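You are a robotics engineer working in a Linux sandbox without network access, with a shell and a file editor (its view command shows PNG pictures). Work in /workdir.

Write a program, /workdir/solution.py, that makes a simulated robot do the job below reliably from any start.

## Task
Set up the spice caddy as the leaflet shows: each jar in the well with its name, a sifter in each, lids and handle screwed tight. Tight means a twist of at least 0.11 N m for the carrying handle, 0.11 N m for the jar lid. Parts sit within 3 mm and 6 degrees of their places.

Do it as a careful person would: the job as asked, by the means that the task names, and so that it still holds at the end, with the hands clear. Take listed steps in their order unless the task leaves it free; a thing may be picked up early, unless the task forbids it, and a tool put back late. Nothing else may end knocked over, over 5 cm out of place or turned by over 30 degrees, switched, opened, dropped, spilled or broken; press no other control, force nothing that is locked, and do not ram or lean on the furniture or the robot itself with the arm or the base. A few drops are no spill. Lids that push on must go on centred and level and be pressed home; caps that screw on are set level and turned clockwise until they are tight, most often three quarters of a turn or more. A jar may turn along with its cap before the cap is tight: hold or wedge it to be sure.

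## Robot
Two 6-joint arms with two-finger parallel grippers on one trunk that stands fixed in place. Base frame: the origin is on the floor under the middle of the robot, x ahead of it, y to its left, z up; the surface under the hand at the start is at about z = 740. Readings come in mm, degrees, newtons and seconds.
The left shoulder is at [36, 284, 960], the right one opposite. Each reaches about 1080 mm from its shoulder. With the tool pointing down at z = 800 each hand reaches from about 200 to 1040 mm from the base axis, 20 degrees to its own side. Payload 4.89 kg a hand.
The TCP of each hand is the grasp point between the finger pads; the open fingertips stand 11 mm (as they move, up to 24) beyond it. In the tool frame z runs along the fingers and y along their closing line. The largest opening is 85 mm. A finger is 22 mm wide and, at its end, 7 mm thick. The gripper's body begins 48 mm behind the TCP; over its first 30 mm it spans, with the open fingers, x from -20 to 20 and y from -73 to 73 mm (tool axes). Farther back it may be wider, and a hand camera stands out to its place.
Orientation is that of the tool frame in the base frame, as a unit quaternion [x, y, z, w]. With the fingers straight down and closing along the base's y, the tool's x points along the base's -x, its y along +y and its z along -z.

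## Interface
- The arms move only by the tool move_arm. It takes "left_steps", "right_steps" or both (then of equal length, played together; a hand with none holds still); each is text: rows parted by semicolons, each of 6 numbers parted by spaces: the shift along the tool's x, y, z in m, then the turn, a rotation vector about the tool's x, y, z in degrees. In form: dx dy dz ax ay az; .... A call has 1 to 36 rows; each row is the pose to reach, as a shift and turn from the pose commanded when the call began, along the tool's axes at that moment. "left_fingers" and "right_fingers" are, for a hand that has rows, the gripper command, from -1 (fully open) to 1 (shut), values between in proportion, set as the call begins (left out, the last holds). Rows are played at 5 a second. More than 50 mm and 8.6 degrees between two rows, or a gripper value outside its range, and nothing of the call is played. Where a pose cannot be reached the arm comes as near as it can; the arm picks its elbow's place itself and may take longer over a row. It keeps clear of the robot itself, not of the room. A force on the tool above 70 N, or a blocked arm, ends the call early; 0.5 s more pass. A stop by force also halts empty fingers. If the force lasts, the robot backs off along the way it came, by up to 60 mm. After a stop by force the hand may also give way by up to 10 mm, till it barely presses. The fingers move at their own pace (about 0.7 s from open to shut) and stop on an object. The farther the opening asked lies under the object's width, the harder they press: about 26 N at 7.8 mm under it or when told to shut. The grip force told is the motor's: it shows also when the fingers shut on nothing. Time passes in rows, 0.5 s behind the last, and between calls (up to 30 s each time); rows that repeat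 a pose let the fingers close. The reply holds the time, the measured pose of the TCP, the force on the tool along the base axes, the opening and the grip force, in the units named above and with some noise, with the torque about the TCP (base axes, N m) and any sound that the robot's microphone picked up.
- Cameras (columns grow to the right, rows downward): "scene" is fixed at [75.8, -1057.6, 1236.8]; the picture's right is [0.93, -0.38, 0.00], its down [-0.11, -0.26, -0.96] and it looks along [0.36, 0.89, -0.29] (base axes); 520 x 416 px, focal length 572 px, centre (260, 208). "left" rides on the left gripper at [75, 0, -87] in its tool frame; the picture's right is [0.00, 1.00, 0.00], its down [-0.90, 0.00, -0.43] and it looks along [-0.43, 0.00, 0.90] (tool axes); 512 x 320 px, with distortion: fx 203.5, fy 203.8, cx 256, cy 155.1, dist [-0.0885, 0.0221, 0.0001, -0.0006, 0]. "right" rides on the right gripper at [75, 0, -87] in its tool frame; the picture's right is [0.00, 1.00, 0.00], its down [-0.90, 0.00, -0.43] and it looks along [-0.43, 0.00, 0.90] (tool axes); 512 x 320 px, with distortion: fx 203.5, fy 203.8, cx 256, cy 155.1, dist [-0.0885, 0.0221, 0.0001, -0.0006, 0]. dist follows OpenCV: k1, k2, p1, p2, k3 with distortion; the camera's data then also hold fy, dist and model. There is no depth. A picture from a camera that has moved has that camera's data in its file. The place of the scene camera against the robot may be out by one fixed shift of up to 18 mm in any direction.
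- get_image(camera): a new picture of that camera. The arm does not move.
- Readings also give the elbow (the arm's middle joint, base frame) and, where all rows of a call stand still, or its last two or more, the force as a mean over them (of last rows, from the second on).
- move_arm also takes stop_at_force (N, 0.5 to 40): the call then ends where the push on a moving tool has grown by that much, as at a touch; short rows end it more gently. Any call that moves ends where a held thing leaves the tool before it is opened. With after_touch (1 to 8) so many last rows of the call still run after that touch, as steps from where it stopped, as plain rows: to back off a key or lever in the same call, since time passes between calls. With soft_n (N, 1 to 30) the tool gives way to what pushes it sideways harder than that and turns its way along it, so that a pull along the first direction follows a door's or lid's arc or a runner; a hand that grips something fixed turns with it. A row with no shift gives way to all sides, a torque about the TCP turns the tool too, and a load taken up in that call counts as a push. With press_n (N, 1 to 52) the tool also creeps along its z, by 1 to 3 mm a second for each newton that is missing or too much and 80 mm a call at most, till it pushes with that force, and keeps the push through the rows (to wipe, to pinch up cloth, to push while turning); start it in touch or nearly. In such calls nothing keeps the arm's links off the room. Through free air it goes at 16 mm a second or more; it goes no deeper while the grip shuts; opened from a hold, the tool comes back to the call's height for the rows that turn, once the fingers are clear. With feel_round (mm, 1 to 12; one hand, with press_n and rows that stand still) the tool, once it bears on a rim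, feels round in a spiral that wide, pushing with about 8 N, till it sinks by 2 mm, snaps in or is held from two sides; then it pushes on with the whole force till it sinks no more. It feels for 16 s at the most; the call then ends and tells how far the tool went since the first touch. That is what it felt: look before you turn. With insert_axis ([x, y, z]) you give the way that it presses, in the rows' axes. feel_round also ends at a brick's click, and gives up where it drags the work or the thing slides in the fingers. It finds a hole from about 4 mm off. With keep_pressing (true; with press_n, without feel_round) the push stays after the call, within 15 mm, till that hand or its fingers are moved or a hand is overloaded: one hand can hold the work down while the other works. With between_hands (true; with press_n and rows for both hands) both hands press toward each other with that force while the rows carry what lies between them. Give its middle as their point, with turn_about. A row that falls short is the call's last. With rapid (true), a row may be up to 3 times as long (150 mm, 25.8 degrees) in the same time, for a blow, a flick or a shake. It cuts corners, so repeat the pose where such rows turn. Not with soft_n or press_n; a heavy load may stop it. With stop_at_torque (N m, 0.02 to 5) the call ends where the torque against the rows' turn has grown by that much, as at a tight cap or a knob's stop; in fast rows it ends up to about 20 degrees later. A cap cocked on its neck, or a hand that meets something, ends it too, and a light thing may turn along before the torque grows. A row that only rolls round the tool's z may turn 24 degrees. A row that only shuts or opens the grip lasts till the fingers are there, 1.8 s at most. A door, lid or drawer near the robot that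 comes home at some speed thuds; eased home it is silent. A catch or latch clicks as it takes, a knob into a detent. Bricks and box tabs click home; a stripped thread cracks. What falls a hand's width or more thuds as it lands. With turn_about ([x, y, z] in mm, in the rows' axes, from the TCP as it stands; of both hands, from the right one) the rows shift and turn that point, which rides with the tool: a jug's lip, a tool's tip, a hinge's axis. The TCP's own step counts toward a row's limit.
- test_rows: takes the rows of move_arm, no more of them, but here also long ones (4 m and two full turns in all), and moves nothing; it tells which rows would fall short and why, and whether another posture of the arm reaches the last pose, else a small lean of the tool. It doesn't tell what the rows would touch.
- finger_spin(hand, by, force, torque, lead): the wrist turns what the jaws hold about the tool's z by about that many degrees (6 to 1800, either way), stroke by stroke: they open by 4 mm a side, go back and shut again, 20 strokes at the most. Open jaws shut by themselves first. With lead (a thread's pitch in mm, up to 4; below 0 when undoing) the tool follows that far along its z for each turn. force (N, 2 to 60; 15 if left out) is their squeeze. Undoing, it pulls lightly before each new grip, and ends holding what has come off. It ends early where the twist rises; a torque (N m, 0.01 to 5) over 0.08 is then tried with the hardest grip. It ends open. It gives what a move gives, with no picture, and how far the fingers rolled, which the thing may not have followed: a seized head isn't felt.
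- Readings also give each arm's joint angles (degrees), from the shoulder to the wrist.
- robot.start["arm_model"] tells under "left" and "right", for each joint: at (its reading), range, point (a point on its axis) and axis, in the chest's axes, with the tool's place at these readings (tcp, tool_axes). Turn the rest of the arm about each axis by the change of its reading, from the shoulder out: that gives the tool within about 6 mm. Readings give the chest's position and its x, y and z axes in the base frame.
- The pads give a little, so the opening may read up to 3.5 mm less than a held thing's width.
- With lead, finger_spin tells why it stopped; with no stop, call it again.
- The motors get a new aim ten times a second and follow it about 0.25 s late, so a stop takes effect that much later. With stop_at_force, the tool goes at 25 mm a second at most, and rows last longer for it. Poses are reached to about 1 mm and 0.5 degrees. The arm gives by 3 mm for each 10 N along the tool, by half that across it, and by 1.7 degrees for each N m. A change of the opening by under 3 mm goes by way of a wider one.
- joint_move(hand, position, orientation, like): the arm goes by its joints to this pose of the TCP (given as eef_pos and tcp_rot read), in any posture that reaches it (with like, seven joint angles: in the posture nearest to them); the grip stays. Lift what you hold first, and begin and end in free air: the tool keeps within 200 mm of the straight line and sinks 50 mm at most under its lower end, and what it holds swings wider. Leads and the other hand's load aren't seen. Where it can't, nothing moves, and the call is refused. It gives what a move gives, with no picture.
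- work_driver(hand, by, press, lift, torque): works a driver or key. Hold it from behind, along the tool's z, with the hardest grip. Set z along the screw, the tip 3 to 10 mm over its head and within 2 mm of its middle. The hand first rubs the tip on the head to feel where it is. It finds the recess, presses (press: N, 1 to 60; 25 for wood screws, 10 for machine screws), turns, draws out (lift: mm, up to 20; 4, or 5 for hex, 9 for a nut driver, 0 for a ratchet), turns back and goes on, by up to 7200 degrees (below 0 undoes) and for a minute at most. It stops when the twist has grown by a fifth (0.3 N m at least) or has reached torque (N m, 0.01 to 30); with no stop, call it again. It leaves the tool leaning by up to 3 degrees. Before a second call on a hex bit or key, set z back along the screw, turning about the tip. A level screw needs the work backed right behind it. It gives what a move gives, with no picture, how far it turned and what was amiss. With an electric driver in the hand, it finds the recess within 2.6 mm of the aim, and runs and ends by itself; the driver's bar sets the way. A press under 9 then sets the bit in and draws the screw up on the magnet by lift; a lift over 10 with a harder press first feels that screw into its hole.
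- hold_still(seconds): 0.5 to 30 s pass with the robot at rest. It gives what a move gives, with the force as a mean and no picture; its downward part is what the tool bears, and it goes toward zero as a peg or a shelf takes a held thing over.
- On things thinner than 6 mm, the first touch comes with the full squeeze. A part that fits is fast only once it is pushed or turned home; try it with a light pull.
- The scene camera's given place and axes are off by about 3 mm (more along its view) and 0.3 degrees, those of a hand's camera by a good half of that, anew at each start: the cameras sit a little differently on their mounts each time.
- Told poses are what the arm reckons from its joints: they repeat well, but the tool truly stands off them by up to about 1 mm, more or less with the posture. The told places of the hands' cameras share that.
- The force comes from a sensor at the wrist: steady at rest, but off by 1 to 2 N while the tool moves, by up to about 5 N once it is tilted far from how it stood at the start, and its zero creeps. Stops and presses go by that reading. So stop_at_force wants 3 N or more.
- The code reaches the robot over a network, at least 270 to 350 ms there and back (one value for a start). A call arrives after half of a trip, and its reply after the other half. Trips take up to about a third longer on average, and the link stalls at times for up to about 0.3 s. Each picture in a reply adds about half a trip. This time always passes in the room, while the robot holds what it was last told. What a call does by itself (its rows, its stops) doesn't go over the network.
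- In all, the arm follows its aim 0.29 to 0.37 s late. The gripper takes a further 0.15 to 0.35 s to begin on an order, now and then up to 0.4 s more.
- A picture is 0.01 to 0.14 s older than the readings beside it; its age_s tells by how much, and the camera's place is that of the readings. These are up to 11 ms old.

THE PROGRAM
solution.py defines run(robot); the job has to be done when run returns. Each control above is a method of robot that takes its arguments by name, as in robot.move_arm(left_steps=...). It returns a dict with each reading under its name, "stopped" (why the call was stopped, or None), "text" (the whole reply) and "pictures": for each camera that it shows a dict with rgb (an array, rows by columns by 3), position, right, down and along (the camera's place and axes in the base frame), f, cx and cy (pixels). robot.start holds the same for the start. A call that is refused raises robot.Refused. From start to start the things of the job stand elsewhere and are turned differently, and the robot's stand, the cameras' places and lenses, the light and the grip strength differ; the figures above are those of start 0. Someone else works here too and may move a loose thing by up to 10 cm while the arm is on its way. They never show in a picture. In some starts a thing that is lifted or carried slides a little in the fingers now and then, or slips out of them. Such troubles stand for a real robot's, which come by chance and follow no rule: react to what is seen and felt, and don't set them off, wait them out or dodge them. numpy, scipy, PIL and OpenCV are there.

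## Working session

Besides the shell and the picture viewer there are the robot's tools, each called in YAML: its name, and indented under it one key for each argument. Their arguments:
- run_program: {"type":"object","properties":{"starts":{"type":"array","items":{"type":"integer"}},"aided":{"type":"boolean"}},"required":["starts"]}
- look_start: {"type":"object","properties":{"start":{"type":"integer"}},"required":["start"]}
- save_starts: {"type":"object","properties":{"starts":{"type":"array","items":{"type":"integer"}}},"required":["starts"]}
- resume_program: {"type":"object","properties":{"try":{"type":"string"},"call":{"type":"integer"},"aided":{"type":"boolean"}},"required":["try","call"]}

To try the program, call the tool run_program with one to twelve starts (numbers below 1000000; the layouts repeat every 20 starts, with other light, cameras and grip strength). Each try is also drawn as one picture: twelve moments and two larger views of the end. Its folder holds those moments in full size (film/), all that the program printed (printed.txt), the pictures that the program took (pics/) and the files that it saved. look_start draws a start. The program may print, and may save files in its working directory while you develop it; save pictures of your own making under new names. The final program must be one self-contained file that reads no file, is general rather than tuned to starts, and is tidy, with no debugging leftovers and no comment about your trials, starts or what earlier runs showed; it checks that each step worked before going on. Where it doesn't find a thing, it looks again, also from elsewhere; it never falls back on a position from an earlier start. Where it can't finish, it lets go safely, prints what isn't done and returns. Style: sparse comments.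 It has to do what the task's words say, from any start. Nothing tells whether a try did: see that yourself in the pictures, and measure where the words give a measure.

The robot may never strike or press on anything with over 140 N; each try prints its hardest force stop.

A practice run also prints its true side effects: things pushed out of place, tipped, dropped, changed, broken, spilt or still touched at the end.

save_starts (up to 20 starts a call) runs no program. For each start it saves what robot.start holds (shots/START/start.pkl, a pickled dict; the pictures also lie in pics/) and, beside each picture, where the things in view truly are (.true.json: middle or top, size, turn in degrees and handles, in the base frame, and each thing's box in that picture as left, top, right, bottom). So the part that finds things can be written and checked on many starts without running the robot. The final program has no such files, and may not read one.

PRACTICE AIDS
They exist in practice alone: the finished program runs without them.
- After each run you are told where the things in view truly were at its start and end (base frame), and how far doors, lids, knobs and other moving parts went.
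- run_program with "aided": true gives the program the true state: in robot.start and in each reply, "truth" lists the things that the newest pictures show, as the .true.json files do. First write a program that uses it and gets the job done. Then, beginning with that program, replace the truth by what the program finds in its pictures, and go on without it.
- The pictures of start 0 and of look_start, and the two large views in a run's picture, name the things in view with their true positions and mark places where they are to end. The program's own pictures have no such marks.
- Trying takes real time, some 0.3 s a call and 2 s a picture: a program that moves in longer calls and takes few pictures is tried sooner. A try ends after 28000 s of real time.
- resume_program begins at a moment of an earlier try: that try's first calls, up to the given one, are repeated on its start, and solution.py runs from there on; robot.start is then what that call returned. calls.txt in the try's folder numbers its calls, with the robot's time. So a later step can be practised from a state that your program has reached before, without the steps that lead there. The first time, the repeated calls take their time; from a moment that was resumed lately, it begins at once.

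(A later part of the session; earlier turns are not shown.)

```bash
cd /workdir/dev; ls -la; wc -l p*.py; cat p5_job.py
```

```text
total 236
drwxr-xr-x  2 agent agent  4096 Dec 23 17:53 .
drwxr-xr-x 11 agent agent  4096 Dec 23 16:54 ..
-rw-r--r--  1 agent agent  2636 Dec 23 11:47 base0.py
-rw-r--r--  1 agent agent  1094 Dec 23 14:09 bias.py
-rw-r--r--  1 agent agent   433 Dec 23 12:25 build.py
-rw-r--r--  1 agent agent  1183 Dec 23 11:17 cam0.py
-rw-r--r--  1 agent agent   675 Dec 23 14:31 cases.py
-rw-r--r--  1 agent agent  4818 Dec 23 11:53 collect.py
-rw-r--r--  1 agent agent   781 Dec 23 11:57 data.py
-rw-r--r--  1 agent agent  2417 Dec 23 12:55 dbg.py
-rw-r--r--  1 agent agent   483 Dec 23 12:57 ed.py
-rw-r--r--  1 agent agent  1537 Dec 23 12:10 ev1.py
-rw-r--r--  1 agent agent   814 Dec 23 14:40 ev2.py
-rw-r--r--  1 agent agent  1524 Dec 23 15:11 ev3.py
-rw-r--r--  1 agent agent   302 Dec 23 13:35 exp.py
-rw-r--r--  1 agent agent  1485 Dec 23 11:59 exp9.py
-rwxr-xr-x  1 agent agent   433 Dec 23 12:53 lg.sh
-rw-r--r--  1 agent agent  1481 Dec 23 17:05 lint.py
-rw-r--r--  1 agent agent   664 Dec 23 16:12 off.py
-rw-r--r--  1 agent agent 12558 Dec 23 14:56 p1_shapes.py
-rw-r--r--  1 agent agent 12378 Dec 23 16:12 p2_views.py
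-rw-r--r--  1 agent agent 25023 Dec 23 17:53 p3_world.py
-rw-r--r--  1 agent agent 10997 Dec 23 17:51 p4_arm.py
-rw-r--r--  1 agent agent 47014 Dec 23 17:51 p5_job.py
-rw-r--r--  1 agent agent   340 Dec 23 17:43 pl.py
-rw-r--r--  1 agent agent   785 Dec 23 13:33 sb.py
-rw-r--r--  1 agent agent   682 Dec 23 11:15 sheet.py
-rw-r--r--  1 agent agent  1075 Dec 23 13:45 st.py
-rw-r--r--  1 agent agent  3108 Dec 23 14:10 x_drop.py
-rw-r--r--  1 agent agent  1092 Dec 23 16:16 x_inj.py
-rw-r--r--  1 agent agent  2097 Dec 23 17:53 x_t.py
-rw-r--r--  1 agent agent   916 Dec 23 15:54 x_tr.py
-rw-r--r--  1 agent agent  1139 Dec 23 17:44 x_w.py
   317 p1_shapes.py
   230 p2_views.py
   442 p3_world.py
   215 p4_arm.py
   854 p5_job.py
     9 pl.py
  2067 total
from p4_arm import *  #D


# ---------------------------------------------------------------- the job

GRIP_DEPTH = {"handle": 28.0, "jar": 29.0, "sifter": 6.0, "lid": 17.0}
# Per kind: the height of its middle over the caddy's top when set down, the way it goes in,
# and by how much it may seem to stop short of that.
SET_HEIGHT = {"handle": 78.5, "jar": 25.0, "sifter": 76.0, "lid": 78.0}
WAY_IN = {"handle": 8.5, "jar": 25.0, "sifter": 6.0, "lid": 17.0}
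SLACK = {"handle": 4.5, "jar": 8.0, "sifter": 3.0, "lid": 3.0}
OVERTRAVEL = 13.0
PLAY = {"handle": 1.2, "jar": 0.7, "sifter": 0.7, "lid": 0.6}
AIM_OFFSET, AIM_SPREAD = (-0.5, 0.0), (1.0, 0.5)
PLAINLY_SEEN = {"handle": 0.38, "jar": 0.42, "sifter": 0.3, "lid": 0.5}
HANDING_OVER, LAST_RESORT = 90.0, 200.0
PITCH = {"handle": 1.0, "lid": 3.0}
THREAD_TURN = {"handle": 1080.0, "lid": 465.0}
TIGHTENING_TORQUE = 0.22
# Stops with the tool upright, where the straight way is not free: the share of that way, and a shift ahead.
DETOURS = ((0, 0), (1, 0), (0.5, 130), (0, 100), (1, 100), (0.5, -130))
SURVEYS = (((480, 310), (640, 310), (800, 310), (800, 100), (640, 100), (480, 100)),
           ((420, 200), (570, 340), (720, 200), (850, 200), (720, 30), (560, 30)))


def backed(pose, distance):
    return shifted(pose, -distance * pose[:3, 2])


def grip_height(part):
    """How far the TCP stands over the middle of a part that is held from above."""
    return part.top - GRIP_DEPTH[part.kind] + tip_depth(2 * part.radius)


def reaches_from_above(hand, part, pose):
    return all(hand.reaches(hand.posed(apply(pose, UP * (grip_height(part) + rise)), -pose[:3, 2], 0)) for rise in (0, 70))


class Job:
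    def __init__(self, robot):
        self.robot, self.world = robot, World()
        self.hands = [Hand(robot, name) for name in HANDS]
        self.holder = None
        self.in_work, self.setters = None, self.hands
        self.stand_checked = False

    def other(self, hand):
        return self.hands[hand is self.hands[0]]

    def nearer_hand(self, place):
        return min(self.hands, key=lambda hand: np.linalg.norm(hand.base - place))

    # ------------------------------------------------------------ getting about

    def rest_pose(self, hand):
        return pose_of((360, 370 * hand.side, 1200), DOWN)

    def park(self, hand):
        if np.linalg.norm(hand.pose[:3, 3] - self.rest_pose(hand)[:3, 3]) > 20:
            self.travel(hand, self.rest_pose(hand))
            hand.pose = hand.measured()

    def engage(self, hand):
        """Parks the other hand, and this one before it if it is in the way."""
        other = self.other(hand)
        if self.route(other, self.rest_pose(other)) is None:
            self.park(hand)
        self.park(other)

    def move_both(self, goals):
        lines = [hand.line_to(hand.pose, goal) for hand, goal in zip(self.hands, goals)]
        count = max(map(len, lines)) + 1
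        steps = {f"{hand.name}_steps": hand.text(hand.rows_to((poses + poses[-1:] * count)[:count]))
                 for hand, poses in zip(self.hands, lines)}
        reply = self.robot.move_arm(**steps)
        DEBUG['clock'] = reply['clock']  #D
        for hand in self.hands:
            hand.reply = reply
            hand.pose = hand.measured()
        for hand in self.hands:
            hand.check_held()

    def surroundings(self, hand, but=(), other_at=None):
        """What a hand has to keep clear of: things that it may come close to, and things that it should not."""
        world, other = self.world, self.other(hand)
        ground = [box((-2000, 2000), (-2000, 2000), (0, TABLE_Z)), *world.board.hull()]
        other_at = self.rest_pose(other) if other_at is None else other_at
        return ground, world.hulls(but) + world.leaflet, world.walls[:2] + other.solids(other_at)

    @staticmethod
    def clearance(hand, pose, widths, surroundings, load=np.zeros((0, 3))):
        ground, things, large = surroundings
        skin = np.vstack([hand.skin(pose, width) for width in widths])
        loaded = np.vstack([skin, apply(pose, load)])
        return min(4 * gap_to(ground, skin), gap_to(things, loaded), gap_to(large, loaded[::3]) - 10,
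                   gap_to(ground + things + large, *hand.links(pose)))

    def route(self, hand, goal, opening=None):
        """A way up, across and down, high enough to pass over every loose thing wherever it may stand."""
        world, start, goal = self.world, hand.pose, hand.eased(goal)
        load = apply(hand.grip, hand.held.shape.skin) if hand.held else np.zeros((0, 3))
        widths = [max(hand.width, opening or 0)]
        surroundings = self.surroundings(hand, other_at=self.other(hand).pose)
        wanted = min([self.clearance(hand, pose, widths, surroundings, load) - 2 for pose in (start, goal)] + [25])
        lowest, options = min(start[2, 3], goal[2, 3]), []
        if np.linalg.norm((goal - start)[:2, 3]) > 40:
            tallest = max([2 * part.top for part in world.parts if part.seat is None and part is not hand.held] + [50])
            below = max(-(np.vstack([load, gripper_skin(0)]) @ pose[2, :3]).min() for pose in (start, goal))
            lowest = max(lowest, BOARD_Z + tallest + 20 + below)
        for detour, rise in [*(([], rise) for rise in range(0, 300, 20)), *itertools.product(zip(DETOURS), range(0, 300, 70))]:
            a, b = (hand.eased(shifted(pose, UP * max(lowest + rise - pose[2, 3], 0))) for pose in (start, goal))
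            via = [hand.posed((a + along * (b - a))[:3, 3] + (ahead, 0, 0), -UP, hand.roll_of(b if along > 0.5 else a))
                   for along, ahead in detour]
            if not all(map(hand.reaches, via)):
                continue
            clear = min(self.clearance(hand, pose, widths, surroundings, load)
                        for ends in zip([a, *via], [*via, b]) for pose in hand.line_to(*ends, 30))
            options.append((clear, [a] * int(a[2, 3] > start[2, 3] + 1) + via + [b] * int(b[2, 3] > goal[2, 3] + 1) + [goal]))
            if clear >= wanted:
                break
        clear, stops = max(options, key=first)
        return stops if clear >= min(wanted, 6) else None

    def can_get_to(self, hand, approach, goal, opening=None):
        stops = self.route(hand, approach, opening)
        return stops is not None and hand.can_follow(*stops, backed(goal, -4))

    def travel(self, hand, goal, opening=None):
        stops = self.route(hand, goal, opening)
        if stops is None:
            raise Problem(f"the {hand.name} hand has no free way")
        hand.move(*stops, opening=opening, settle=2)

    # ------------------------------------------------------------ looking

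    def survey(self, route):
        """Looks over the whole table with both cameras."""
        pictures = []
        for number, (x, y) in enumerate(route):
            goals = [hand.eased(pose_of((x, y - 440 * i, 1070), turn((0, 10 * (x < 700), 0)) @ DOWN))
                     for i, hand in enumerate(self.hands)]
            if number == 0 and self.world.limits is None:
                self.move_both([shifted(hand.pose, UP * max(1070 - hand.pose[2, 3], 0)) for hand in self.hands])
            elif number == 0:
                for hand in self.hands:
                    self.engage(hand)
            self.move_both(goals)
            pictures.append([hand.picture() for hand in self.hands])
        views = []
        for hand, own in zip(self.hands, zip(*pictures)):
            hand.camera = hand.camera or calibrate(own)
            views += [hand.view_of(picture) for picture in own]
        return views

    def find(self, wanted):
        """Surveys the table. Tells whether any of the wanted things was seen."""
        world = self.world
        for route in SURVEYS:
            views = self.survey(route)
            if world.limits is None:
                world.find_furniture(views)
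            world.find_board(views)
            for part in world.parts:
                if part.seat is None:
                    part.pose = None
            if world.find_caddy(views):
                world.find_parts(views, but=[hand.held for hand in self.hands])
                note('found', [(p.name, p.centre.round().astype(int).tolist(), round(p.tilt)) for p in world.known() if p.seat is None], 'missing', [p.name for p in world.parts if p.pose is None])  #D
                if any(thing.pose is not None for thing in wanted):
                    return True
        if world.caddy.pose is None:
            raise Problem("the caddy was not found")
        return False

    def find_part(self, choices):
        """Finds one of the parts: on the table, or else on the side table, or on or against some other thing."""
        if self.find(choices):
            return
        world, searched = self.world, []
        loose = [thing.centre for thing in world.known(but=[world.caddy]) if thing.seat is None]
        aside = grid((450, 740), [world.limits[0, 1] - 90], [TABLE_Z]) if choices[0].is_disc else []
        for place in [*aside, *apply(world.caddy.pose, grid((-80, 80), [0], [0])), *loose]:
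            if all(np.linalg.norm(place - earlier) > 100 for earlier in searched):
                searched.append(place)
                if self.inspect(choices[0], place):
                    return
        raise Problem(f"the {choices[0].name} was not found")

    def look(self, hand):
        view = hand.look()
        self.world.forget_moved(view)
        return view

    def look_about(self, hand, place):
        """Three views of a place's neighbourhood."""
        views = []
        for dx, dy in ((-60, 0), (20, 70), (20, -70)):
            spot = np.clip(place[:2] + (dx, dy), (400, self.world.limits[0, 1]), (860, self.world.limits[1, 1] - 230))
            spots = np.linspace(spot, (500, 300 * hand.side), 40)
            poses = (hand.eased(pose_of((*spot, 1100 if hand.held else 1030), DOWN)) for spot in spots)
            self.travel(hand, next(filter(hand.reaches, poses)), None if hand.held else 85)
            views.append(hand.look())
        return views

    def inspect(self, part, place):
        """Looks closely for a part near a place; it may also have dropped into a seat. Tells whether it was found."""
        world, hand = self.world, self.nearer_hand(place)
        self.engage(hand)
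        views = self.look_about(hand, place)
        if np.linalg.norm((place - world.caddy.centre)[:2]) < 190 and (world.track_caddy(*views) or world.find_caddy(views)):
            for seat in (self.seat_for(part, jar) for jar in world.jars):
                vacant = all(other.kind != part.kind for other in world.stack_at(seat[0, 3]))
                if vacant and sum(self.sits(part, seat, view, PLAINLY_SEEN[part.kind]) for view in views) >= 2:
                    # What has caught on its thread stays there, unless turning it keeps failing.
                    part.pose, part.seat = world.caddy.pose @ seat, seat if part.kind in PITCH and part.failures < 4 else None
                    return True
        world.locate(part, views, place)
        if part.pose is not None: self.compare(part, part.pose, 'inspect')  #D
        return part.pose is not None

    def dump(self, problem):  #D
        import pickle  #D
        note('SETBACK', problem); w = self.world  #D
        pickle.dump(dict(parts=[(p.pose, p.seat) for p in w.parts], caddy=w.caddy.pose, board=w.board.pose, limits=w.limits, solids=[[(s.pose, s.half) for s in g] for g in (w.walls, w.leaflet)], hands=[(h.pose, h.width, h.held and w.parts.index(h.held), h.grip) for h in self.hands]), open('state%d.pkl' % DEBUG['clock'], 'wb'))  #D
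    def compare(self, thing, pose, tag):  #D
        names = {'handle': 'carrying handle', 'lid': 'jar lid', 'sifter': 'sifter insert', 'caddy': 'spice caddy'}  #D
        true = [t for t in DEBUG['truth'] or [] if t['name'] == names.get(thing.name, thing.name)]  #D
        if true:  #D
            c = pose[:3, 3] - pose[:3, 2] * 11.5 * (thing.kind == 'caddy')  #D
            t = min(true, key=lambda t: np.linalg.norm(c - t['centre']))  #D
            note('  TRUE', tag, thing.name, t['centre'], 'err', c - t['centre'], 'tilt %.1f/%d' % (angle_between(pose[:3, 2], UP), t['tilt']), 'yaw %.1f/%d' % (bearing(pose[:3, 0]), t['yaw']))  #D

    # ------------------------------------------------------------ picking up

    @staticmethod
    def grips(part, pose):
        """Poses of the tool from which a part that lies so may be taken, each with a cost."""
        tip, tilt = tip_depth(2 * part.radius), angle_between(pose[:3, 2], UP)
        top = pose_of(UP * grip_height(part), DOWN)
        around = range(0, 360, 90 if part.kind == "jar" else 15)
        level = bearing(np.cross(UP, pose[:3, 2]) @ pose[:3, :3])
        level -= wrap(level, 90) * (part.kind == "jar")
        spots = {"jar": (2, -30), "handle": (60,), "lid": (0,), "sifter": (3,)}[part.kind]
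        depths = {"jar": (10, 7), "handle": (15, 9)}.get(part.kind, (11,) if 60 <= tilt < 120 else (7, 3, 1.5))
        leans = (25,) if tilt < 8 else (15, 0) if tilt < 60 else (45, 35, 55, 0, -25, -45) if tilt <= 172 else (45, 35, 55, 0)
< truncated lines 288-608 >
...:
        """Takes one of the parts to its place. If need be, it is first stood up or brought within the other hand's reach."""
        for _ in range(7):
            loose = [part for part in choices if part.seat is None]
            if all(part.pose is None for part in loose):
                return self.find_part(loose)
            seat = self.world.caddy.pose @ self.seat_for(loose[0], jar)
            self.setters = [hand for hand in self.hands if reaches_from_above(hand, loose[0], seat)] or self.hands
            if self.in_work not in loose or self.in_work.pose is None:
                self.in_work = min((part for part in loose if part.pose is not None), key=self.awkwardness)
            hand = self.pick(self.in_work)
            if hand in self.setters and angle_between(hand.grip[:3, 2], -UP) < 5:
                return self.insert(hand, jar)
            self.put_aside(hand)
        raise Problem(f"the {self.in_work.name} does not stay upright")

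    def is_handy(self, part, pose):
        """Whether a hand that reaches the part's seat could take it from above."""
        return any(reaches_from_above(hand, part, pose) for hand in self.setters)

    def awkwardness(self, part):
        room = gap_to(self.world.hulls(but=[part]), apply(part.pose, part.shape.skin))
        on_caddy = (np.abs(apply(inverse(self.world.caddy.pose), part.centre)[:2]) < (165, 45)).all()
        handy = self.is_handy(part, pose_of(part.centre))
        return part.tilt / 10 - min(room, 30) - 15 * handy + part.failures * 20 - 500 * on_caddy

    # ------------------------------------------------------------ screwing

    @staticmethod
    def turning_pose(hand, part, roll):
        return hand.posed(part.centre + part.axis * grip_height(part), -part.axis, roll)

    def free_rolls(self, hand, part, surroundings):
        """The widest span of the last joint in which the hand is clear at a seated part."""
        rolls = np.arange(-165, 166, 5)
        poses = [self.turning_pose(hand, part, roll) for roll in rolls]
        free = [hand.reaches(pose) and self.clearance(hand, pose, [2 * part.radius + 10], surroundings) > 3 for pose in poses]
        spans = [[roll for roll, _ in run] for is_free, run in itertools.groupby(zip(rolls, free), key=second) if is_free]
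        outward = part.centre - self.world.caddy.centre
        return max(spans, default=[], key=lambda span: len(span) + 4 * (
            self.turning_pose(hand, part, np.mean(span))[:2, 0] @ outward[:2] > 0))

    def plan_hold(self, parts):
        """The hand that turns the parts, and a pose in which the other presses on the caddy's far end."""
        world, options = self.world, []
        for turner in self.hands:
            holder = self.other(turner)
            poses = [self.turning_pose(turner, part, 0) for part in parts]
            if not all(turner.reaches(pose) for pose in poses):
                continue
            sweep = [cylinder(80, -180, 0), cylinder(105, -200, -75)]
            busy = [solid.placed(pose) for pose in poses for solid in sweep]
            busy += [solid for pose in poses for d in (0, 80) for solid in turner.solids(backed(pose, d))]
            for end in (-1, 1):
                if any(part.seat[0, 3] * end > 20 for part in parts):
                    continue
                stack = world.stack_at(126 * end)
                spot = (126 * end, 0, max(thing.seat[2, 3] + thing.top for thing in stack)) if stack else (155 * end, 0, 0)
                spot = apply(world.caddy.pose, spot)
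                ground, things, _ = self.surroundings(holder, but=[world.caddy, *stack])
                for angle, lean in itertools.product(range(0, 360, 30), (25, 40)):
                    rotation = turn(UP * angle) @ turn((0, lean, 0)) @ DOWN
                    pose = pose_of(spot - rotation @ (-8, 0, tip_depth(0) - 0.5), rotation)
                    if holder.reaches(pose) and holder.reaches(shifted(pose, UP * 150)):
                        clear = self.clearance(holder, pose, [0], (ground, things, world.walls[:2] + busy))
                        options.append((abs(holder.roll_of(pose)) / 30 + lean / 10 - min(clear, 35), clear, turner, pose))
        if not options or min(options, key=first)[1] < 0:
            raise Problem("the caddy cannot be held")
        note('plan_hold', 'clear %.1f' % min(options, key=first)[1], min(options, key=first)[2].name, 'turns')  #D
        return min(options, key=first)[2:]

    def hold_caddy(self, parts):
        """Presses the caddy down with one hand. Returns the other."""
        caddy = self.world.caddy
        turner, pose = self.plan_hold(parts)
        holder, relative = self.other(turner), inverse(caddy.pose) @ pose
        self.engage(holder)
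        self.hover(holder, lambda: shifted(caddy.pose @ relative, UP * 50), 0)
        pose = caddy.pose @ relative
        holder.move(shifted(pose, UP * 8), settle=1, step=25)
        self.holder = holder
        if not holder.feel(shifted(pose, UP * -16), 6.0, 3.0):
            raise Problem("the caddy was not felt under the fingers")
        holder.call(np.zeros((6, 6)), press_n=15, keep_pressing=True, insert_axis=[float(v) for v in -holder.pose[2, :3]])
        return turner

    def let_go_of_caddy(self):
        holder, self.holder = self.holder, None
        if holder:
            turner = self.other(holder)
            if self.route(turner, self.rest_pose(turner)):
                self.park(turner)
            holder.pose = holder.measured()
            holder.move(shifted(holder.pose, UP * 16), step=3)
            holder.move(backed(shifted(holder.pose, UP * 20), 40))

    def stroke(self, hand, part, span, angle, **options):
        """Grips a seated part, turns it by up to that angle and lets go. Tells whether the twist stopped it."""
        opening = 2 * part.radius + 10
        angle = float(np.clip(angle, span[0] - span[-1], span[-1] - span[0]))
        roll = hand.roll_of(hand.pose)
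        back = roll - np.clip(roll, span[0] + max(angle, 0), span[-1] + min(angle, 0))
        if abs(back) > 1:
            hand.roll(back)
        hand.close_on(part, opening)
        angle, stopped = hand.roll(angle, pitch=PITCH[part.kind], **options)
        part.turned += angle
        note('  turned %.0f' % part.turned, stopped)  #D
        hand.set_fingers(opening)
        return stopped

    def reach_round(self, hand, part, roll, opening):
        """Brings the open fingers down round a seated part."""
        self.hover(hand, lambda: backed(self.turning_pose(hand, part, roll), GRIP_DEPTH[part.kind] + 45), opening)
        goal = self.turning_pose(hand, part, roll)
        hand.move(backed(goal, GRIP_DEPTH[part.kind] + 5))
        if hand.feel(goal, 6.0) > 2.5:
            raise Problem(f"the fingers met something beside the {part.name}")

    def screw(self, hand, part):
        """Turns fast along most of the thread, then slowly until the twist is reached twice at one angle."""
        world, full = self.world, THREAD_TURN[part.kind]

        def free_span():
            span = self.free_rolls(hand, part, self.surroundings(hand, world.stack_at(part.seat[0, 3]), self.other(hand).pose))
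            if len(span) < 6:
                raise Problem(f"there is no room to turn the {part.name}")
            return span

        span = free_span()
        across = [roll for roll in span if abs(self.turning_pose(hand, part, roll)[:3, 0] @ world.caddy.pose[:3, 1]) > 0.95]
        entry = min(across, key=abs) if across else np.mean(span)
        self.reach_round(hand, part, entry, 2 * part.radius + 10)
        span = free_span()
        note('screw', part.name, hand.name, span[0], span[-1])  #D
        stopped, stops = False, [-np.inf]
        while not stopped and part.turned < full - 35:
            stopped = self.stroke(hand, part, span, full - 30 - part.turned, step=16, stop_at_torque=0.13)
        while part.turned < full + 200 and (len(stops) < 2 or stops[-1] - stops[-2] > 15):
            if self.stroke(hand, part, span, 50 if len(stops) < 2 else 24, step=1.5, stop_at_torque=TIGHTENING_TORQUE):
                stops.append(part.turned)
        part.tight = full - 150 < part.turned < full + 200
        while not part.tight and part.turned > -60:
            self.stroke(hand, part, span, -70 - part.turned, step=16)
        part.seat[2, 3] = SET_HEIGHT[part.kind] - part.tight * PITCH[part.kind] * full / 360
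        if abs(entry - hand.roll_of(hand.pose)) > 1:
            hand.roll(hand.roll_of(hand.pose) - entry)
        hand.move(hand.eased(backed(hand.pose, GRIP_DEPTH[part.kind] + 45)), settle=2, step=30)
        view = hand.look()
        world.track_caddy(view)
        self.compare(world.caddy, world.caddy.pose, 'screwed')  #D
        self.sits(part, part.seat, view)  #D
        if not part.tight:
            part.seat, part.turned = None, 0.0
            raise Problem(f"the {part.name} did not run down its thread")

    def tighten(self, parts):
        turner = self.hold_caddy(parts)
        for part in parts:
            self.in_work = part
            self.screw(turner, part)
        self.let_go_of_caddy()

    def steady_caddy(self):
        """Lifts the caddy a little way by its handle if it stands where it could tip over."""
        self.stand_checked = True
        world, handle, place = self.world, self.world.handle, self.world.steady_place()
        if place is None:
            return
        note('steady', place[:3, 3] - world.caddy.centre, bearing(place[:3, 0]) - bearing(world.caddy.pose[:3, 0]))  #D
        hand, opening = self.nearer_hand(handle.centre), 2 * handle.radius + 16
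        roll = max(range(-90, 91, 10), key=lambda roll: abs(self.turning_pose(hand, handle, roll)[:3, 0] @ place[:3, 1]))
        self.engage(hand)
        self.reach_round(hand, handle, roll, opening)
        hand.close_on(handle, opening)
        goal = place @ inverse(world.caddy.pose) @ hand.pose
        try:
            hand.move(shifted(hand.pose, UP * 18), shifted(goal, UP * 18), step=8)
            hand.feel(shifted(goal, UP * -2), 6.0, 3.0)
            world.set_caddy(place)
        finally:
            hand.set_fingers(opening)
        self.hover(hand, lambda: backed(self.turning_pose(hand, handle, roll), GRIP_DEPTH["handle"] + 45))

    # ------------------------------------------------------------ the steps

    def recover(self):
        """Brings the hands clear and empty after a step went wrong."""
        for hand in self.hands:
            if hand is not self.holder and hand.pose[2, 3] < 1000:
                hand.pose = hand.measured()
                ways = [hand.eased(backed(shifted(hand.pose, UP * rise), 50 - rise)) for rise in (0, 25, 50)]
                ways.append(shifted(hand.pose, 60 * unit((self.rest_pose(hand) - hand.pose)[:3, 3])))
                hand.move(next(filter(hand.can_follow, ways), ways[-1]), step=20)
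        self.let_go_of_caddy()
        for hand in self.hands:
            if hand.held:
                self.put_aside(hand)

    def look_again(self):
        """Finds out what became of the part in work. After several failures it is left to a new survey."""
        part, self.in_work = self.in_work, None
        if part and not part.turned:
            place, part.fell_at = part.fell_at if part.pose is None else part.centre, None
            part.seat, part.failures = None, part.failures + 1
            if place is None or part.failures % 3 == 0:
                part.pose = None
            else:
                self.inspect(part, place)

    def open_steps(self):
        """What is still to do, in the leaflet's order: words, method and its arguments."""
        world = self.world

        def on(jar, kind):
            return [part for part in world.stack_at(WELLS[jar.spice]) if part.kind == kind]

        if world.handle.seat is None:
            yield "set the handle on its stud", self.fit_in, [world.handle]
        if not world.handle.tight:
            yield "tighten the handle", self.tighten, [world.handle]
        if world.handle.tight and not self.stand_checked:
            yield "stand the caddy firmly", self.steady_caddy
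        inner_first = sorted(world.jars, key=lambda jar: abs(WELLS[jar.spice]))
        for jar in inner_first:
            if jar.seat is None:
                yield f"put the {jar.name} in its well", self.fit_in, [jar], jar
        for jar in inner_first:
            if not on(jar, "sifter"):
                yield f"put a sifter in the {jar.name}", self.fit_in, world.sifters, jar
        for pair in (world.jars[1::-1], world.jars[2:]):
            for jar in pair:
                if not on(jar, "lid"):
                    yield f"set a lid on the {jar.name}", self.fit_in, world.lids, jar
            for jar in pair:
                if not any(lid.tight for lid in on(jar, "lid")):
                    loose = [lid for each in pair for lid in on(each, "lid") if not lid.tight]
                    yield f"tighten the lid of the {jar.name}", self.tighten, loose

    def work(self):
        setbacks, upset = collections.Counter(), False
        while step := next(self.open_steps(), None):
            words, method, *arguments = step
            note('STEP', words)  #D
            try:
                if upset:
                    self.recover()
                    self.look_again()
                    upset = False
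                    continue
                method(*arguments)
                self.in_work = None
                for hand in self.hands:
                    hand.guard = {}
            except (Problem, self.robot.Refused) as problem:
                print(f"Setback: {problem}.")
                self.dump(problem)  #D
                upset = True
                setbacks[words] += 1
                if setbacks[words] >= 7 or DEBUG['clock'] > 2200: return  #D
                if setbacks[words] >= 10:
                    return

    def set_down_here(self, hand):
        """Lets go of a part for which no better spot was found, on whatever is under it."""
        if hand.held:
            hand.feel(shifted(hand.pose, UP * (TABLE_Z - hand.pose[2, 3])))
            self.release(hand)
            hand.move(backed(hand.pose, 70), step=25)

    def withdraw(self):
        for method, *arguments in ((self.recover,), *itertools.product((self.set_down_here, self.engage), self.hands)):
            try:
                method(*arguments)
            except (Problem, self.robot.Refused) as problem:
                print(f"Setback: {problem}.")
                self.dump(problem)  #D


def run(robot):
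    DEBUG['on'] = True  #D
    import atexit, pickle  #D
    job = Job(robot)
    try: job.work(); job.withdraw()  #D
    finally: pickle.dump(DEBUG['shots'], open('shots.pkl', 'wb')); job.work = job.withdraw = lambda: 0  #D
    job.work()
    job.withdraw()
    left = [step[0] for step in job.open_steps()]
    print(f"Not done: {'; '.join(left)}." if left else "The spice caddy is set up.")
```

```bash
cd /workdir/dev; sed -n 218,420p p5_job.py
```

```text
        if part.pose is not None: self.compare(part, part.pose, 'inspect')  #D
        return part.pose is not None

    def dump(self, problem):  #D
        import pickle  #D
        note('SETBACK', problem); w = self.world  #D
        pickle.dump(dict(parts=[(p.pose, p.seat) for p in w.parts], caddy=w.caddy.pose, board=w.board.pose, limits=w.limits, solids=[[(s.pose, s.half) for s in g] for g in (w.walls, w.leaflet)], hands=[(h.pose, h.width, h.held and w.parts.index(h.held), h.grip) for h in self.hands]), open('state%d.pkl' % DEBUG['clock'], 'wb'))  #D
    def compare(self, thing, pose, tag):  #D
        names = {'handle': 'carrying handle', 'lid': 'jar lid', 'sifter': 'sifter insert', 'caddy': 'spice caddy'}  #D
        true = [t for t in DEBUG['truth'] or [] if t['name'] == names.get(thing.name, thing.name)]  #D
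        if true:  #D
            c = pose[:3, 3] - pose[:3, 2] * 11.5 * (thing.kind == 'caddy')  #D
            t = min(true, key=lambda t: np.linalg.norm(c - t['centre']))  #D
            note('  TRUE', tag, thing.name, t['centre'], 'err', c - t['centre'], 'tilt %.1f/%d' % (angle_between(pose[:3, 2], UP), t['tilt']), 'yaw %.1f/%d' % (bearing(pose[:3, 0]), t['yaw']))  #D

    # ------------------------------------------------------------ picking up

    @staticmethod
    def grips(part, pose):
        """Poses of the tool from which a part that lies so may be taken, each with a cost."""
        tip, tilt = tip_depth(2 * part.radius), angle_between(pose[:3, 2], UP)
        top = pose_of(UP * grip_height(part), DOWN)
        around = range(0, 360, 90 if part.kind == "jar" else 15)
        level = bearing(np.cross(UP, pose[:3, 2]) @ pose[:3, :3])
        level -= wrap(level, 90) * (part.kind == "jar")
        spots = {"jar": (2, -30), "handle": (60,), "lid": (0,), "sifter": (3,)}[part.kind]
        depths = {"jar": (10, 7), "handle": (15, 9)}.get(part.kind, (11,) if 60 <= tilt < 120 else (7, 3, 1.5))
        leans = (25,) if tilt < 8 else (15, 0) if tilt < 60 else (45, 35, 55, 0, -25, -45) if tilt <= 172 else (45, 35, 55, 0)
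        lowest = apply(pose, part.shape.skin)[:, 2].min() + 1.5
        found = [(pose @ pose_of(rotation=turn(UP * angle)) @ top, 0) for angle in around if tilt < 8]
        for hinge, flip in itertools.product([level] if 8 <= tilt <= 172 else around, (-90, 90)):
            spin = turn(UP * (hinge + flip))
            if 8 <= tilt < 60:
                found += [(pose @ pose_of(rotation=turn(UP * off) @ spin) @ top, abs(off) / 5)
                          for off in (0, -20, 20, -45, 45) if off == 0 or part.kind != "jar"]
            for lean, height in itertools.product(leans, spots):
                if height != spots[0] and tilt - lean < 80:
                    continue
                spot = apply(pose, UP * height)
                rotation = pose[:3, :3] @ turn(heading(hinge) * (lean - tilt)) @ spin @ DOWN
                corner = rotation @ (np.clip(-20 * rotation[2, 0], -11, 11), 0, tip)
                cost = 25 + abs(lean - 45) / 5 + 80 * (tilt - lean > 60) - 10 * rotation[2, 0] + (spots[0] - height) / 2
                cost += LAST_RESORT * (tilt < 8) + 70 * (tilt - lean > 150)
                # The pads' lowest corner comes that deep under the spot.
                found += [(pose_of(spot - UP * depth - corner, rotation), cost - depth / 2)
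                          for depth in {min(spot[2] - lowest, depth) for depth in depths}]
        return found

    def grip_options(self, hand, part, pose):
        """The grips for which there is room: cost, tool pose and opening."""
        width, surroundings, options = 2 * part.radius, self.surroundings(hand, but=[part]), []
        for goal, cost in self.grips(part, pose):
            if options and cost > LAST_RESORT or not (hand.reaches(goal) and hand.reaches(backed(goal, 45))):
                continue
            cost += abs(hand.roll_of(goal)) / 25 + max(-hand.side * (pose[1, 3] - self.world.caddy.centre[1]), 0) / 8
            for spare in (26, 12):
                clear = self.clearance(hand, goal, (width, width + spare), surroundings)
                if clear > 1:
                    clear = min(clear, *(self.clearance(hand, backed(goal, d), [width + spare], surroundings) for d in (40, 80)))
                if clear > 1:
                    options.append((cost - 2 * min(clear, 18) - spare, goal, width + spare))
                if clear > 11:
                    break
        return options

    def plan_pick(self, part):
        """The best hand, tool pose and opening for a part; after failures, others."""
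        options = sorted(((cost + HANDING_OVER * (part.tilt < 60 and hand not in self.setters), goal, opening, hand)
                          for hand in self.hands for cost, goal, opening in self.grip_options(hand, part, part.pose)), key=first)
        skipped = 2 * max(part.failures - 1, 0) % max(len(options), 1)
        for _, goal, opening, hand in (options[skipped:] + options[:skipped])[:40]:
            self.engage(hand)
            if self.can_get_to(hand, backed(goal, 50 + GRIP_DEPTH[part.kind]), goal, opening):
                note('plan_pick', part.name, hand.name, '%.0f' % _, opening, 'tilt %.0f' % part.tilt)  #D
                return hand, goal, opening
        self.make_room(part)
        raise Problem(f"the {part.name} could not be reached")

    def make_room(self, part):
        """Puts the loose neighbour aside that stands closest to the part in work."""
        world, skin = self.world, apply(part.pose, part.shape.skin)
        neighbours = [(gap_to(other.hull(), skin), other) for other in world.known(but=[world.caddy, part]) if other.seat is None]
        gap, neighbour = min(neighbours, key=first, default=(np.inf, None))
        if part is self.in_work and gap < 55:
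            self.put_aside(self.pick(neighbour))

    def pick(self, part):
        world = self.world
        for _ in range(6):
            hand, planned, opening = self.plan_pick(part)
            self.engage(hand)
            self.travel(hand, backed(planned, 50 + GRIP_DEPTH[part.kind]), opening)
            view = hand.look()
            if not world.track(part, [view]):
                if not self.inspect(part, part.centre) or part.seat is not None:
                    raise Problem(f"the {part.name} is not where it was")
                continue
            self.compare(part, part.pose, 'pick')  #D
            goal = min(map(first, self.grips(part, part.pose)), key=lambda pose: mismatch(pose, planned))
            if mismatch(goal, planned) < 12 and not world.proves_upside_down(part, view):
                break
        else:
            raise Problem(f"the {part.name} does not stay in one place")
        hand.move(backed(goal, 16 + GRIP_DEPTH[part.kind]))
        if hand.feel(goal, 6.0) > 2.5:
            raise Problem(f"the fingers met something on the way to the {part.name}")
        hand.close_on(part, opening)
        hand.held, hand.grip, part.pose = part, self.squared(inverse(hand.pose) @ part.pose), None
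        hand.move(shifted(hand.pose, UP * 5), hand.eased(shifted(backed(hand.pose, 15), UP * 30)), step=20)
        return hand

    @staticmethod
    def squared(grip):
        """The pose in which the closing fingers leave a part: in their middle and square to them."""
        axis = unit(grip[:3, 2] * (1, 0, 1))
        return pose_of(grip[:3, 3] * (1, 0, 1), np.stack([np.cross((0, 1, 0), axis), (0, 1, 0), axis], 1))

    def measure_grip(self, hand, view):
        """Fits the held part's pose between the fingers, where it may have slid. Tells whether that worked."""
        part, bare, expected, axes = hand.held, copy.copy(view), view.tool @ hand.grip, view.tool[:3, :3]
        bare.blockers = view.blockers[:-len(part.shape.hull)]
        from_above = angle_between(hand.grip[:3, 2], -UP) < 22
        if part.kind == "sifter" and from_above:
            found = [(*fit_holes(shifted(expected, -slide * UP), bare), slide) for slide in (0, 2, 4)]
            pose, darkness, _ = min(found, key=lambda each: np.linalg.norm((each[0] - expected)[:2, 3]) + 0.4 * each[2])
            if darkness < 0.6:
                starts = [pose_of(expected[:3, 3], turn(axes[:, 1] * swing) @ expected[:3, :3]) for swing in range(-24, 25, 6)]
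                pose, darkness = max((fit_holes(start, bare, 8) for start in starts), key=second)
            seen = darkness > 0.35
            results = [darkness]  #D
        else:
            kept = fit(part.shape, expected, [bare], (2, 0.2, 0.5, 0.2, 3 if part.top > 20 else 0.3, 0.2), axes=axes)
            starts = [shifted(view.tool @ pose_of(rotation=turn((0, swing, 0))) @ hand.grip, -slide * UP)
                      for slide in (-3, 0, 3, 6, 9) for swing in ((0,) if part.kind == "handle" else (0, -5, 5))]
            moved = max((fit(part.shape, start, [bare], (3, 0.2, 3, 0.2, 4, 0.2), axes=axes) for start in starts), key=second)
            pose, agree, _ = moved if moved[1] > kept[1] + 0.04 else kept
            seen = agree > 0.25
            results = [kept[1], moved[1]]  #D
            if part.kind == "handle" and from_above:
                pose, contrast = fit_collar(pose, bare)
                seen = seen and contrast > 0.1
                results.append(contrast)  #D
        d = inverse(view.tool) @ pose  #D
        note('grip', part.name, d[:3, 3] - hand.grip[:3, 3], turn_vector(d[:3, :3] @ hand.grip[:3, :3].T), ['%.2f' % r for r in results])  #D
        self.compare(part, pose, 'held')  #D
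        if seen:
            hand.grip = inverse(view.tool) @ pose
        return seen

    # ------------------------------------------------------------ putting down

    def release(self, hand, spare=12):
        part, hand.held = hand.held, None
        part.pose = hand.pose @ hand.grip
        hand.set_fingers(2 * part.radius + spare)

    def free_place(self, hand, tilt):
        """A pose with that tilt in which the held part can be put on the table, and taken up again."""
        world, part, surroundings = self.world, hand.held, self.surroundings(hand)
        spots = grid(np.arange(420, 860, 20), np.arange(world.limits[0, 1] + 150, world.limits[1, 1] - 200, 20), [BOARD_Z + 15])
        room = np.min([solid.distance(spots) for solid in surroundings[1]], 0)
        cost = np.linalg.norm((spots - hand.pose[:3, 3])[:, :2], axis=1) - 5 * np.minimum(room, 95)
        cost += 1000 * np.array([not self.is_handy(part, pose_of(spot + UP * 70)) for spot in spots])
        usable = (room > 55) & (np.abs(world.past_board(spots) - 10) > 55)
        swing = np.degrees(np.arctan2(hand.grip[0, 2], -hand.grip[2, 2]))
        rotation = DOWN @ turn((0, swing - np.copysign(tilt, swing), 0)) @ hand.grip[:3, :3]
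        load, options = apply(hand.grip, part.shape.skin), []
        for spot in spots[usable][np.argsort(cost[usable])][:240:3]:
            for spin in (turn(UP * angle) for angle in range(0, 360, 20)):
                place = pose_of(world.settled(part, spin @ rotation, spot[None])[0], spin @ rotation)
                goal = place @ inverse(hand.grip)
                if goal[2, 2] < -0.4 and hand.reaches(goal) and hand.reaches(shifted(backed(goal, 70), UP * 100)):
                    clear = self.clearance(hand, shifted(goal, UP * 8), [2 * part.radius + 24], surroundings, load)
                    again = [0] if clear < 8 or tilt % 180 == 0 else map(first, self.grip_options(hand, part, place))
                    if clear >= 8 and min(again, default=np.inf) < 15:
                        options.append((mismatch(goal, hand.pose) / 20 - min(clear, 25), place))
            if len(options) > 8:
                break
        goals = ((place, place @ inverse(hand.grip)) for _, place in sorted(options, key=first))
        return next((place for place, goal in goals if self.can_get_to(hand, shifted(goal, UP * 35), goal)), None)

    def put_aside(self, hand):
        """Stands the held part upright on a free spot; if the grip does not allow that, lays it on its side."""
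        part = hand.held
        hand.move(hand.pose, settle=1)
        self.measure_grip(hand, self.look(hand))
        places = (self.free_place(hand, tilt) for tilt in {"sifter": (0, 80, 92, 180), "lid": (0, 90, 180)}.get(part.kind, (0, 90)))
        place = next((place for place in places if place is not None), None)
        if place is None:
            raise Problem(f"there is no free spot for the {part.name}")
        self.travel(hand, shifted(place @ inverse(hand.grip), UP * 35))
        measured = self.measure_grip(hand, self.look(hand))
        goal = place @ inverse(hand.grip)
        hand.move(shifted(goal, UP * (16 if measured else 34)))
        hand.feel(shifted(goal, UP * -5), 4.0, 2.5)
        note('put_aside', part.name, place[:3, 3], place[:3, 2], 'left %.1f' % (hand.pose[2, 3] - goal[2, 3] + 5))  #D
        self.release(hand, 24)
        part.pose = place
        hand.move(backed(hand.pose, 70), step=25)

    @staticmethod
    def seat_for(part, jar):
        if part.kind == "handle":
```

```bash
cd /workdir/dev; sed -n 420,612p p5_job.py
```

```text
        if part.kind == "handle":
            return pose_of(UP * SET_HEIGHT["handle"])
        return pose_of((WELLS[jar.spice], 0, SET_HEIGHT[part.kind]))

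    def plan_place(self, hand, seat):
        """The seat, turned so that the hand is clear there and its camera sees the caddy."""
        world, part = self.world, hand.held
        surroundings, options = self.surroundings(hand, world.stack_at(seat[0, 3])), []
        for angle in range(0, 360, 90 if part.kind == "jar" else 10):
            spun = seat @ pose_of(rotation=turn(UP * angle))
            goal = world.caddy.pose @ spun @ inverse(hand.grip)
            if hand.reaches(goal) and hand.reaches(backed(goal, 60)):
                clear = min(self.clearance(hand, backed(goal, d), [2 * part.radius + 12], surroundings)
                            for d in (12 * (part.kind == "jar"), 20, 40, 70))
                towards_camera = goal[:3, 0] @ world.caddy.pose[:3, :3]
                blind = abs(towards_camera[0]) + 2 * max(-towards_camera[0] * np.sign(seat[0, 3]), 0)
                options.append((abs(hand.roll_of(goal)) / 40 + 6 * blind - 3 * min(clear, 12), clear, spun))
        if not options or min(options, key=first)[1] < 1:
            raise Problem(f"the place of the {part.name} cannot be reached")
        note('plan_place', part.name, 'clear %.1f' % min(options, key=first)[1])  #D
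        return min(options, key=first)[2]

    def find_caddy_again(self, hand):
        if not self.world.find_caddy(self.look_about(hand, self.world.caddy.centre)):
            if not self.find([self.world.caddy]):
                raise Problem("the caddy was not found")
            self.engage(hand)

    def hover(self, hand, plan, opening=None):
        """Brings the hand to a pose that is planned from the caddy's, and measures the caddy from there."""
        world = self.world
        for _ in range(4):
            goal, before = plan(), world.caddy.pose
            self.travel(hand, goal, opening)
            view = self.look(hand)
            if not world.track_caddy(view):
                self.find_caddy_again(hand)
            elif mismatch(world.caddy.pose, before) < 12:
                self.compare(world.caddy, world.caddy.pose, 'hover')  #D
                return view
        raise Problem("the caddy could not be measured")

    def sits(self, part, seat, view, least_agreement=0.3):
        """Whether the view shows a part at its seat."""
        caddy = self.world.caddy
        expected = caddy.pose @ seat
        if part.kind == "sifter":
            pose, agree = fit_holes(expected, view)
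        else:
            others = self.world.hulls(but=self.world.stack_at(seat[0, 3]))
            pose, agree, _ = fit(part.shape, expected, [view], SEATED, others, caddy.pose[:3, :3])
        d = inverse(caddy.pose) @ pose  #D
        note('seated', part.name, d[:3, 3] - seat[:3, 3], turn_vector(d[:3, :3] @ seat[:3, :3].T), '%.2f' % agree)  #D
        self.compare(part, pose, 'seated')  #D
        return agree > least_agreement and np.linalg.norm((pose - expected)[:3, 3]) < 4

    def aim_at_sifter(self, seat, view):
        """Shifts a lid's seat to the sifter as it is seen, since a jar has play in its well."""
        world = self.world
        sifter = next(part for part in world.stack_at(seat[0, 3]) if part.kind == "sifter")
        pose, darkness = fit_holes(sifter.pose, view)
        note('aim', pose[:3, 3] - sifter.centre, '%.2f' % darkness)  #D
        self.compare(sifter, pose, 'aim')  #D
        if darkness < 0.17:
            sifter.seat = sifter.pose = None
            raise Problem("a jar has lost its sifter")
        return shifted(seat, (pose[:3, 3] - sifter.centre) @ world.caddy.pose[:3, :3])

    def touch_down(self, hand, aim, seat):
        """Lowers the held part until it touches. Returns how far it stays over its seat."""
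        world, resting = self.world, self.world.caddy.pose
        short = hand.feel(shifted(aim, -OVERTRAVEL * world.caddy.axis), 4.0, 3.0) - OVERTRAVEL
        # A caddy that rests on the board's edge tips under the touch.
        if short < SLACK[hand.held.kind] and world.caddy.tilt > 1.2 and world.track_caddy(hand.look()):
            note('rocked', '%.1f' % short, '%.1f' % ((resting - world.caddy.pose) @ seat)[2, 3])  #D
            short += max(((resting - world.caddy.pose) @ seat)[2, 3] - 1, 0)
            world.set_caddy(resting)
        return short

    def has_caught(self, hand, seat):
        """Lifts the held part a little. Tells whether the jar or caddy under it comes along."""
        world, stack = self.world, self.world.stack_at(seat[0, 3])
        host, axis = stack[0] if stack else world.caddy, world.caddy.axis
        hand.move(shifted(hand.pose, 16 * axis), settle=2, step=8)
        view, others = hand.look(), world.hulls(but=[host, *stack])
        stays, follows = (fit(host.shape, shifted(host.pose, rise * axis), [view], SEATED, others)[1] for rise in (0, 15))
        note('caught?', hand.held.name, '%.2f %.2f' % (stays, follows))  #D
        self.compare(host, host.pose, 'host')  #D
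        return follows > stays + 0.08

    def lower_into(self, hand, seat):
        """Tries the likeliest spots for the held part, one after another. Tells whether it went in."""
        kind, axis = hand.held.kind, self.world.caddy.axis
        goal, above = self.world.caddy.pose @ seat @ inverse(hand.grip), axis * (WAY_IN[kind] + 6)
        offsets = grid(np.arange(-4.4, 3.5, 0.2), np.arange(-2.6, 2.7, 0.2), [0])
        belief = (1 + np.square((offsets[:, :2] - AIM_OFFSET) / AIM_SPREAD).sum(1) / 4) ** -3
        apart = np.linalg.norm(offsets[:, None] - offsets, axis=2)
        enters = 1 / (1 + (apart / PLAY[kind]) ** 6)
        way = shifted(goal, above + 14 * axis)
        for _ in range(12):
            best = (enters @ belief).argmax()
            aim = goal @ pose_of(offsets[best])
            hand.move(way, shifted(aim, above), settle=1, step=25)
            short, way = self.touch_down(hand, aim, seat), shifted(aim, above)
            note('insert', hand.held.name, offsets[best], 'short %.1f' % short)  #D
            if 1 - OVERTRAVEL < short < SLACK[kind]:
                return True
            if self.has_caught(hand, seat):
                hand.feel(shifted(hand.pose, -19 * axis), 4.0, 3.0)
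                return True
            if short < 0:
                break
            belief *= 1 - 0.98 * enters[best]
            if kind == "lid":
                passes_sifter = 1 / (1 + (apart[best] / 1.6) ** 6)
                belief *= 0.2 + (passes_sifter if short < 11 else 1 - passes_sifter)
        hand.move(shifted(way, 20 * axis), step=20)
        return False

    def insert(self, hand, jar):
        world, part = self.world, hand.held
        lookout = UP * (WAY_IN[part.kind] + {"handle": 25, "jar": 25, "sifter": 45, "lid": 78}[part.kind])

        def above_seat():
            return world.caddy.pose @ shifted(self.plan_place(hand, self.seat_for(part, jar)), lookout) @ inverse(hand.grip)

        for _ in range(2):
            view = self.hover(hand, above_seat)
            if not self.measure_grip(hand, view) or angle_between(hand.grip[:3, 2], -UP) > 7:
                raise Problem(f"the {part.name} does not sit well in the fingers")
            seat = self.plan_place(hand, self.seat_for(part, jar))
            if part.kind == "lid":
                seat = self.aim_at_sifter(seat, view)
            if self.lower_into(hand, seat):
                break
        else:
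            raise Problem(f"the {part.name} does not go in")
        self.release(hand)
        part.seat = seat
        hand.move(hand.eased(shifted(hand.pose, world.caddy.axis * (GRIP_DEPTH[part.kind] + 50))), settle=2, step=30)
        view = hand.look()
        world.track_caddy(view)
        if not self.sits(part, seat, view):
            part.seat = None
            raise Problem(f"the {part.name} does not sit in its place")

    def fit_in(self, choices, jar=None):
        """Takes one of the parts to its place. If need be, it is first stood up or brought within the other hand's reach."""
        for _ in range(7):
            loose = [part for part in choices if part.seat is None]
            if all(part.pose is None for part in loose):
                return self.find_part(loose)
            seat = self.world.caddy.pose @ self.seat_for(loose[0], jar)
            self.setters = [hand for hand in self.hands if reaches_from_above(hand, loose[0], seat)] or self.hands
            if self.in_work not in loose or self.in_work.pose is None:
                self.in_work = min((part for part in loose if part.pose is not None), key=self.awkwardness)
            hand = self.pick(self.in_work)
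            if hand in self.setters and angle_between(hand.grip[:3, 2], -UP) < 5:
                return self.insert(hand, jar)
            self.put_aside(hand)
        raise Problem(f"the {self.in_work.name} does not stay upright")

    def is_handy(self, part, pose):
        """Whether a hand that reaches the part's seat could take it from above."""
        return any(reaches_from_above(hand, part, pose) for hand in self.setters)

    def awkwardness(self, part):
        room = gap_to(self.world.hulls(but=[part]), apply(part.pose, part.shape.skin))
        on_caddy = (np.abs(apply(inverse(self.world.caddy.pose), part.centre)[:2]) < (165, 45)).all()
        handy = self.is_handy(part, pose_of(part.centre))
        return part.tilt / 10 - min(room, 30) - 15 * handy + part.failures * 20 - 500 * on_caddy

    # ------------------------------------------------------------ screwing

    @staticmethod
    def turning_pose(hand, part, roll):
        return hand.posed(part.centre + part.axis * grip_height(part), -part.axis, roll)

    def free_rolls(self, hand, part, surroundings):
        """The widest span of the last joint in which the hand is clear at a seated part."""
        rolls = np.arange(-165, 166, 5)
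        poses = [self.turning_pose(hand, part, roll) for roll in rolls]
        free = [hand.reaches(pose) and self.clearance(hand, pose, [2 * part.radius + 10], surroundings) > 3 for pose in poses]
        spans = [[roll for roll, _ in run] for is_free, run in itertools.groupby(zip(rolls, free), key=second) if is_free]
        outward = part.centre - self.world.caddy.centre
        return max(spans, default=[], key=lambda span: len(span) + 4 * (
            self.turning_pose(hand, part, np.mean(span))[:2, 0] @ outward[:2] > 0))

    def plan_hold(self, parts):
        """The hand that turns the parts, and a pose in which the other presses on the caddy's far end."""
        world, options = self.world, []
        for turner in self.hands:
            holder = self.other(turner)
```

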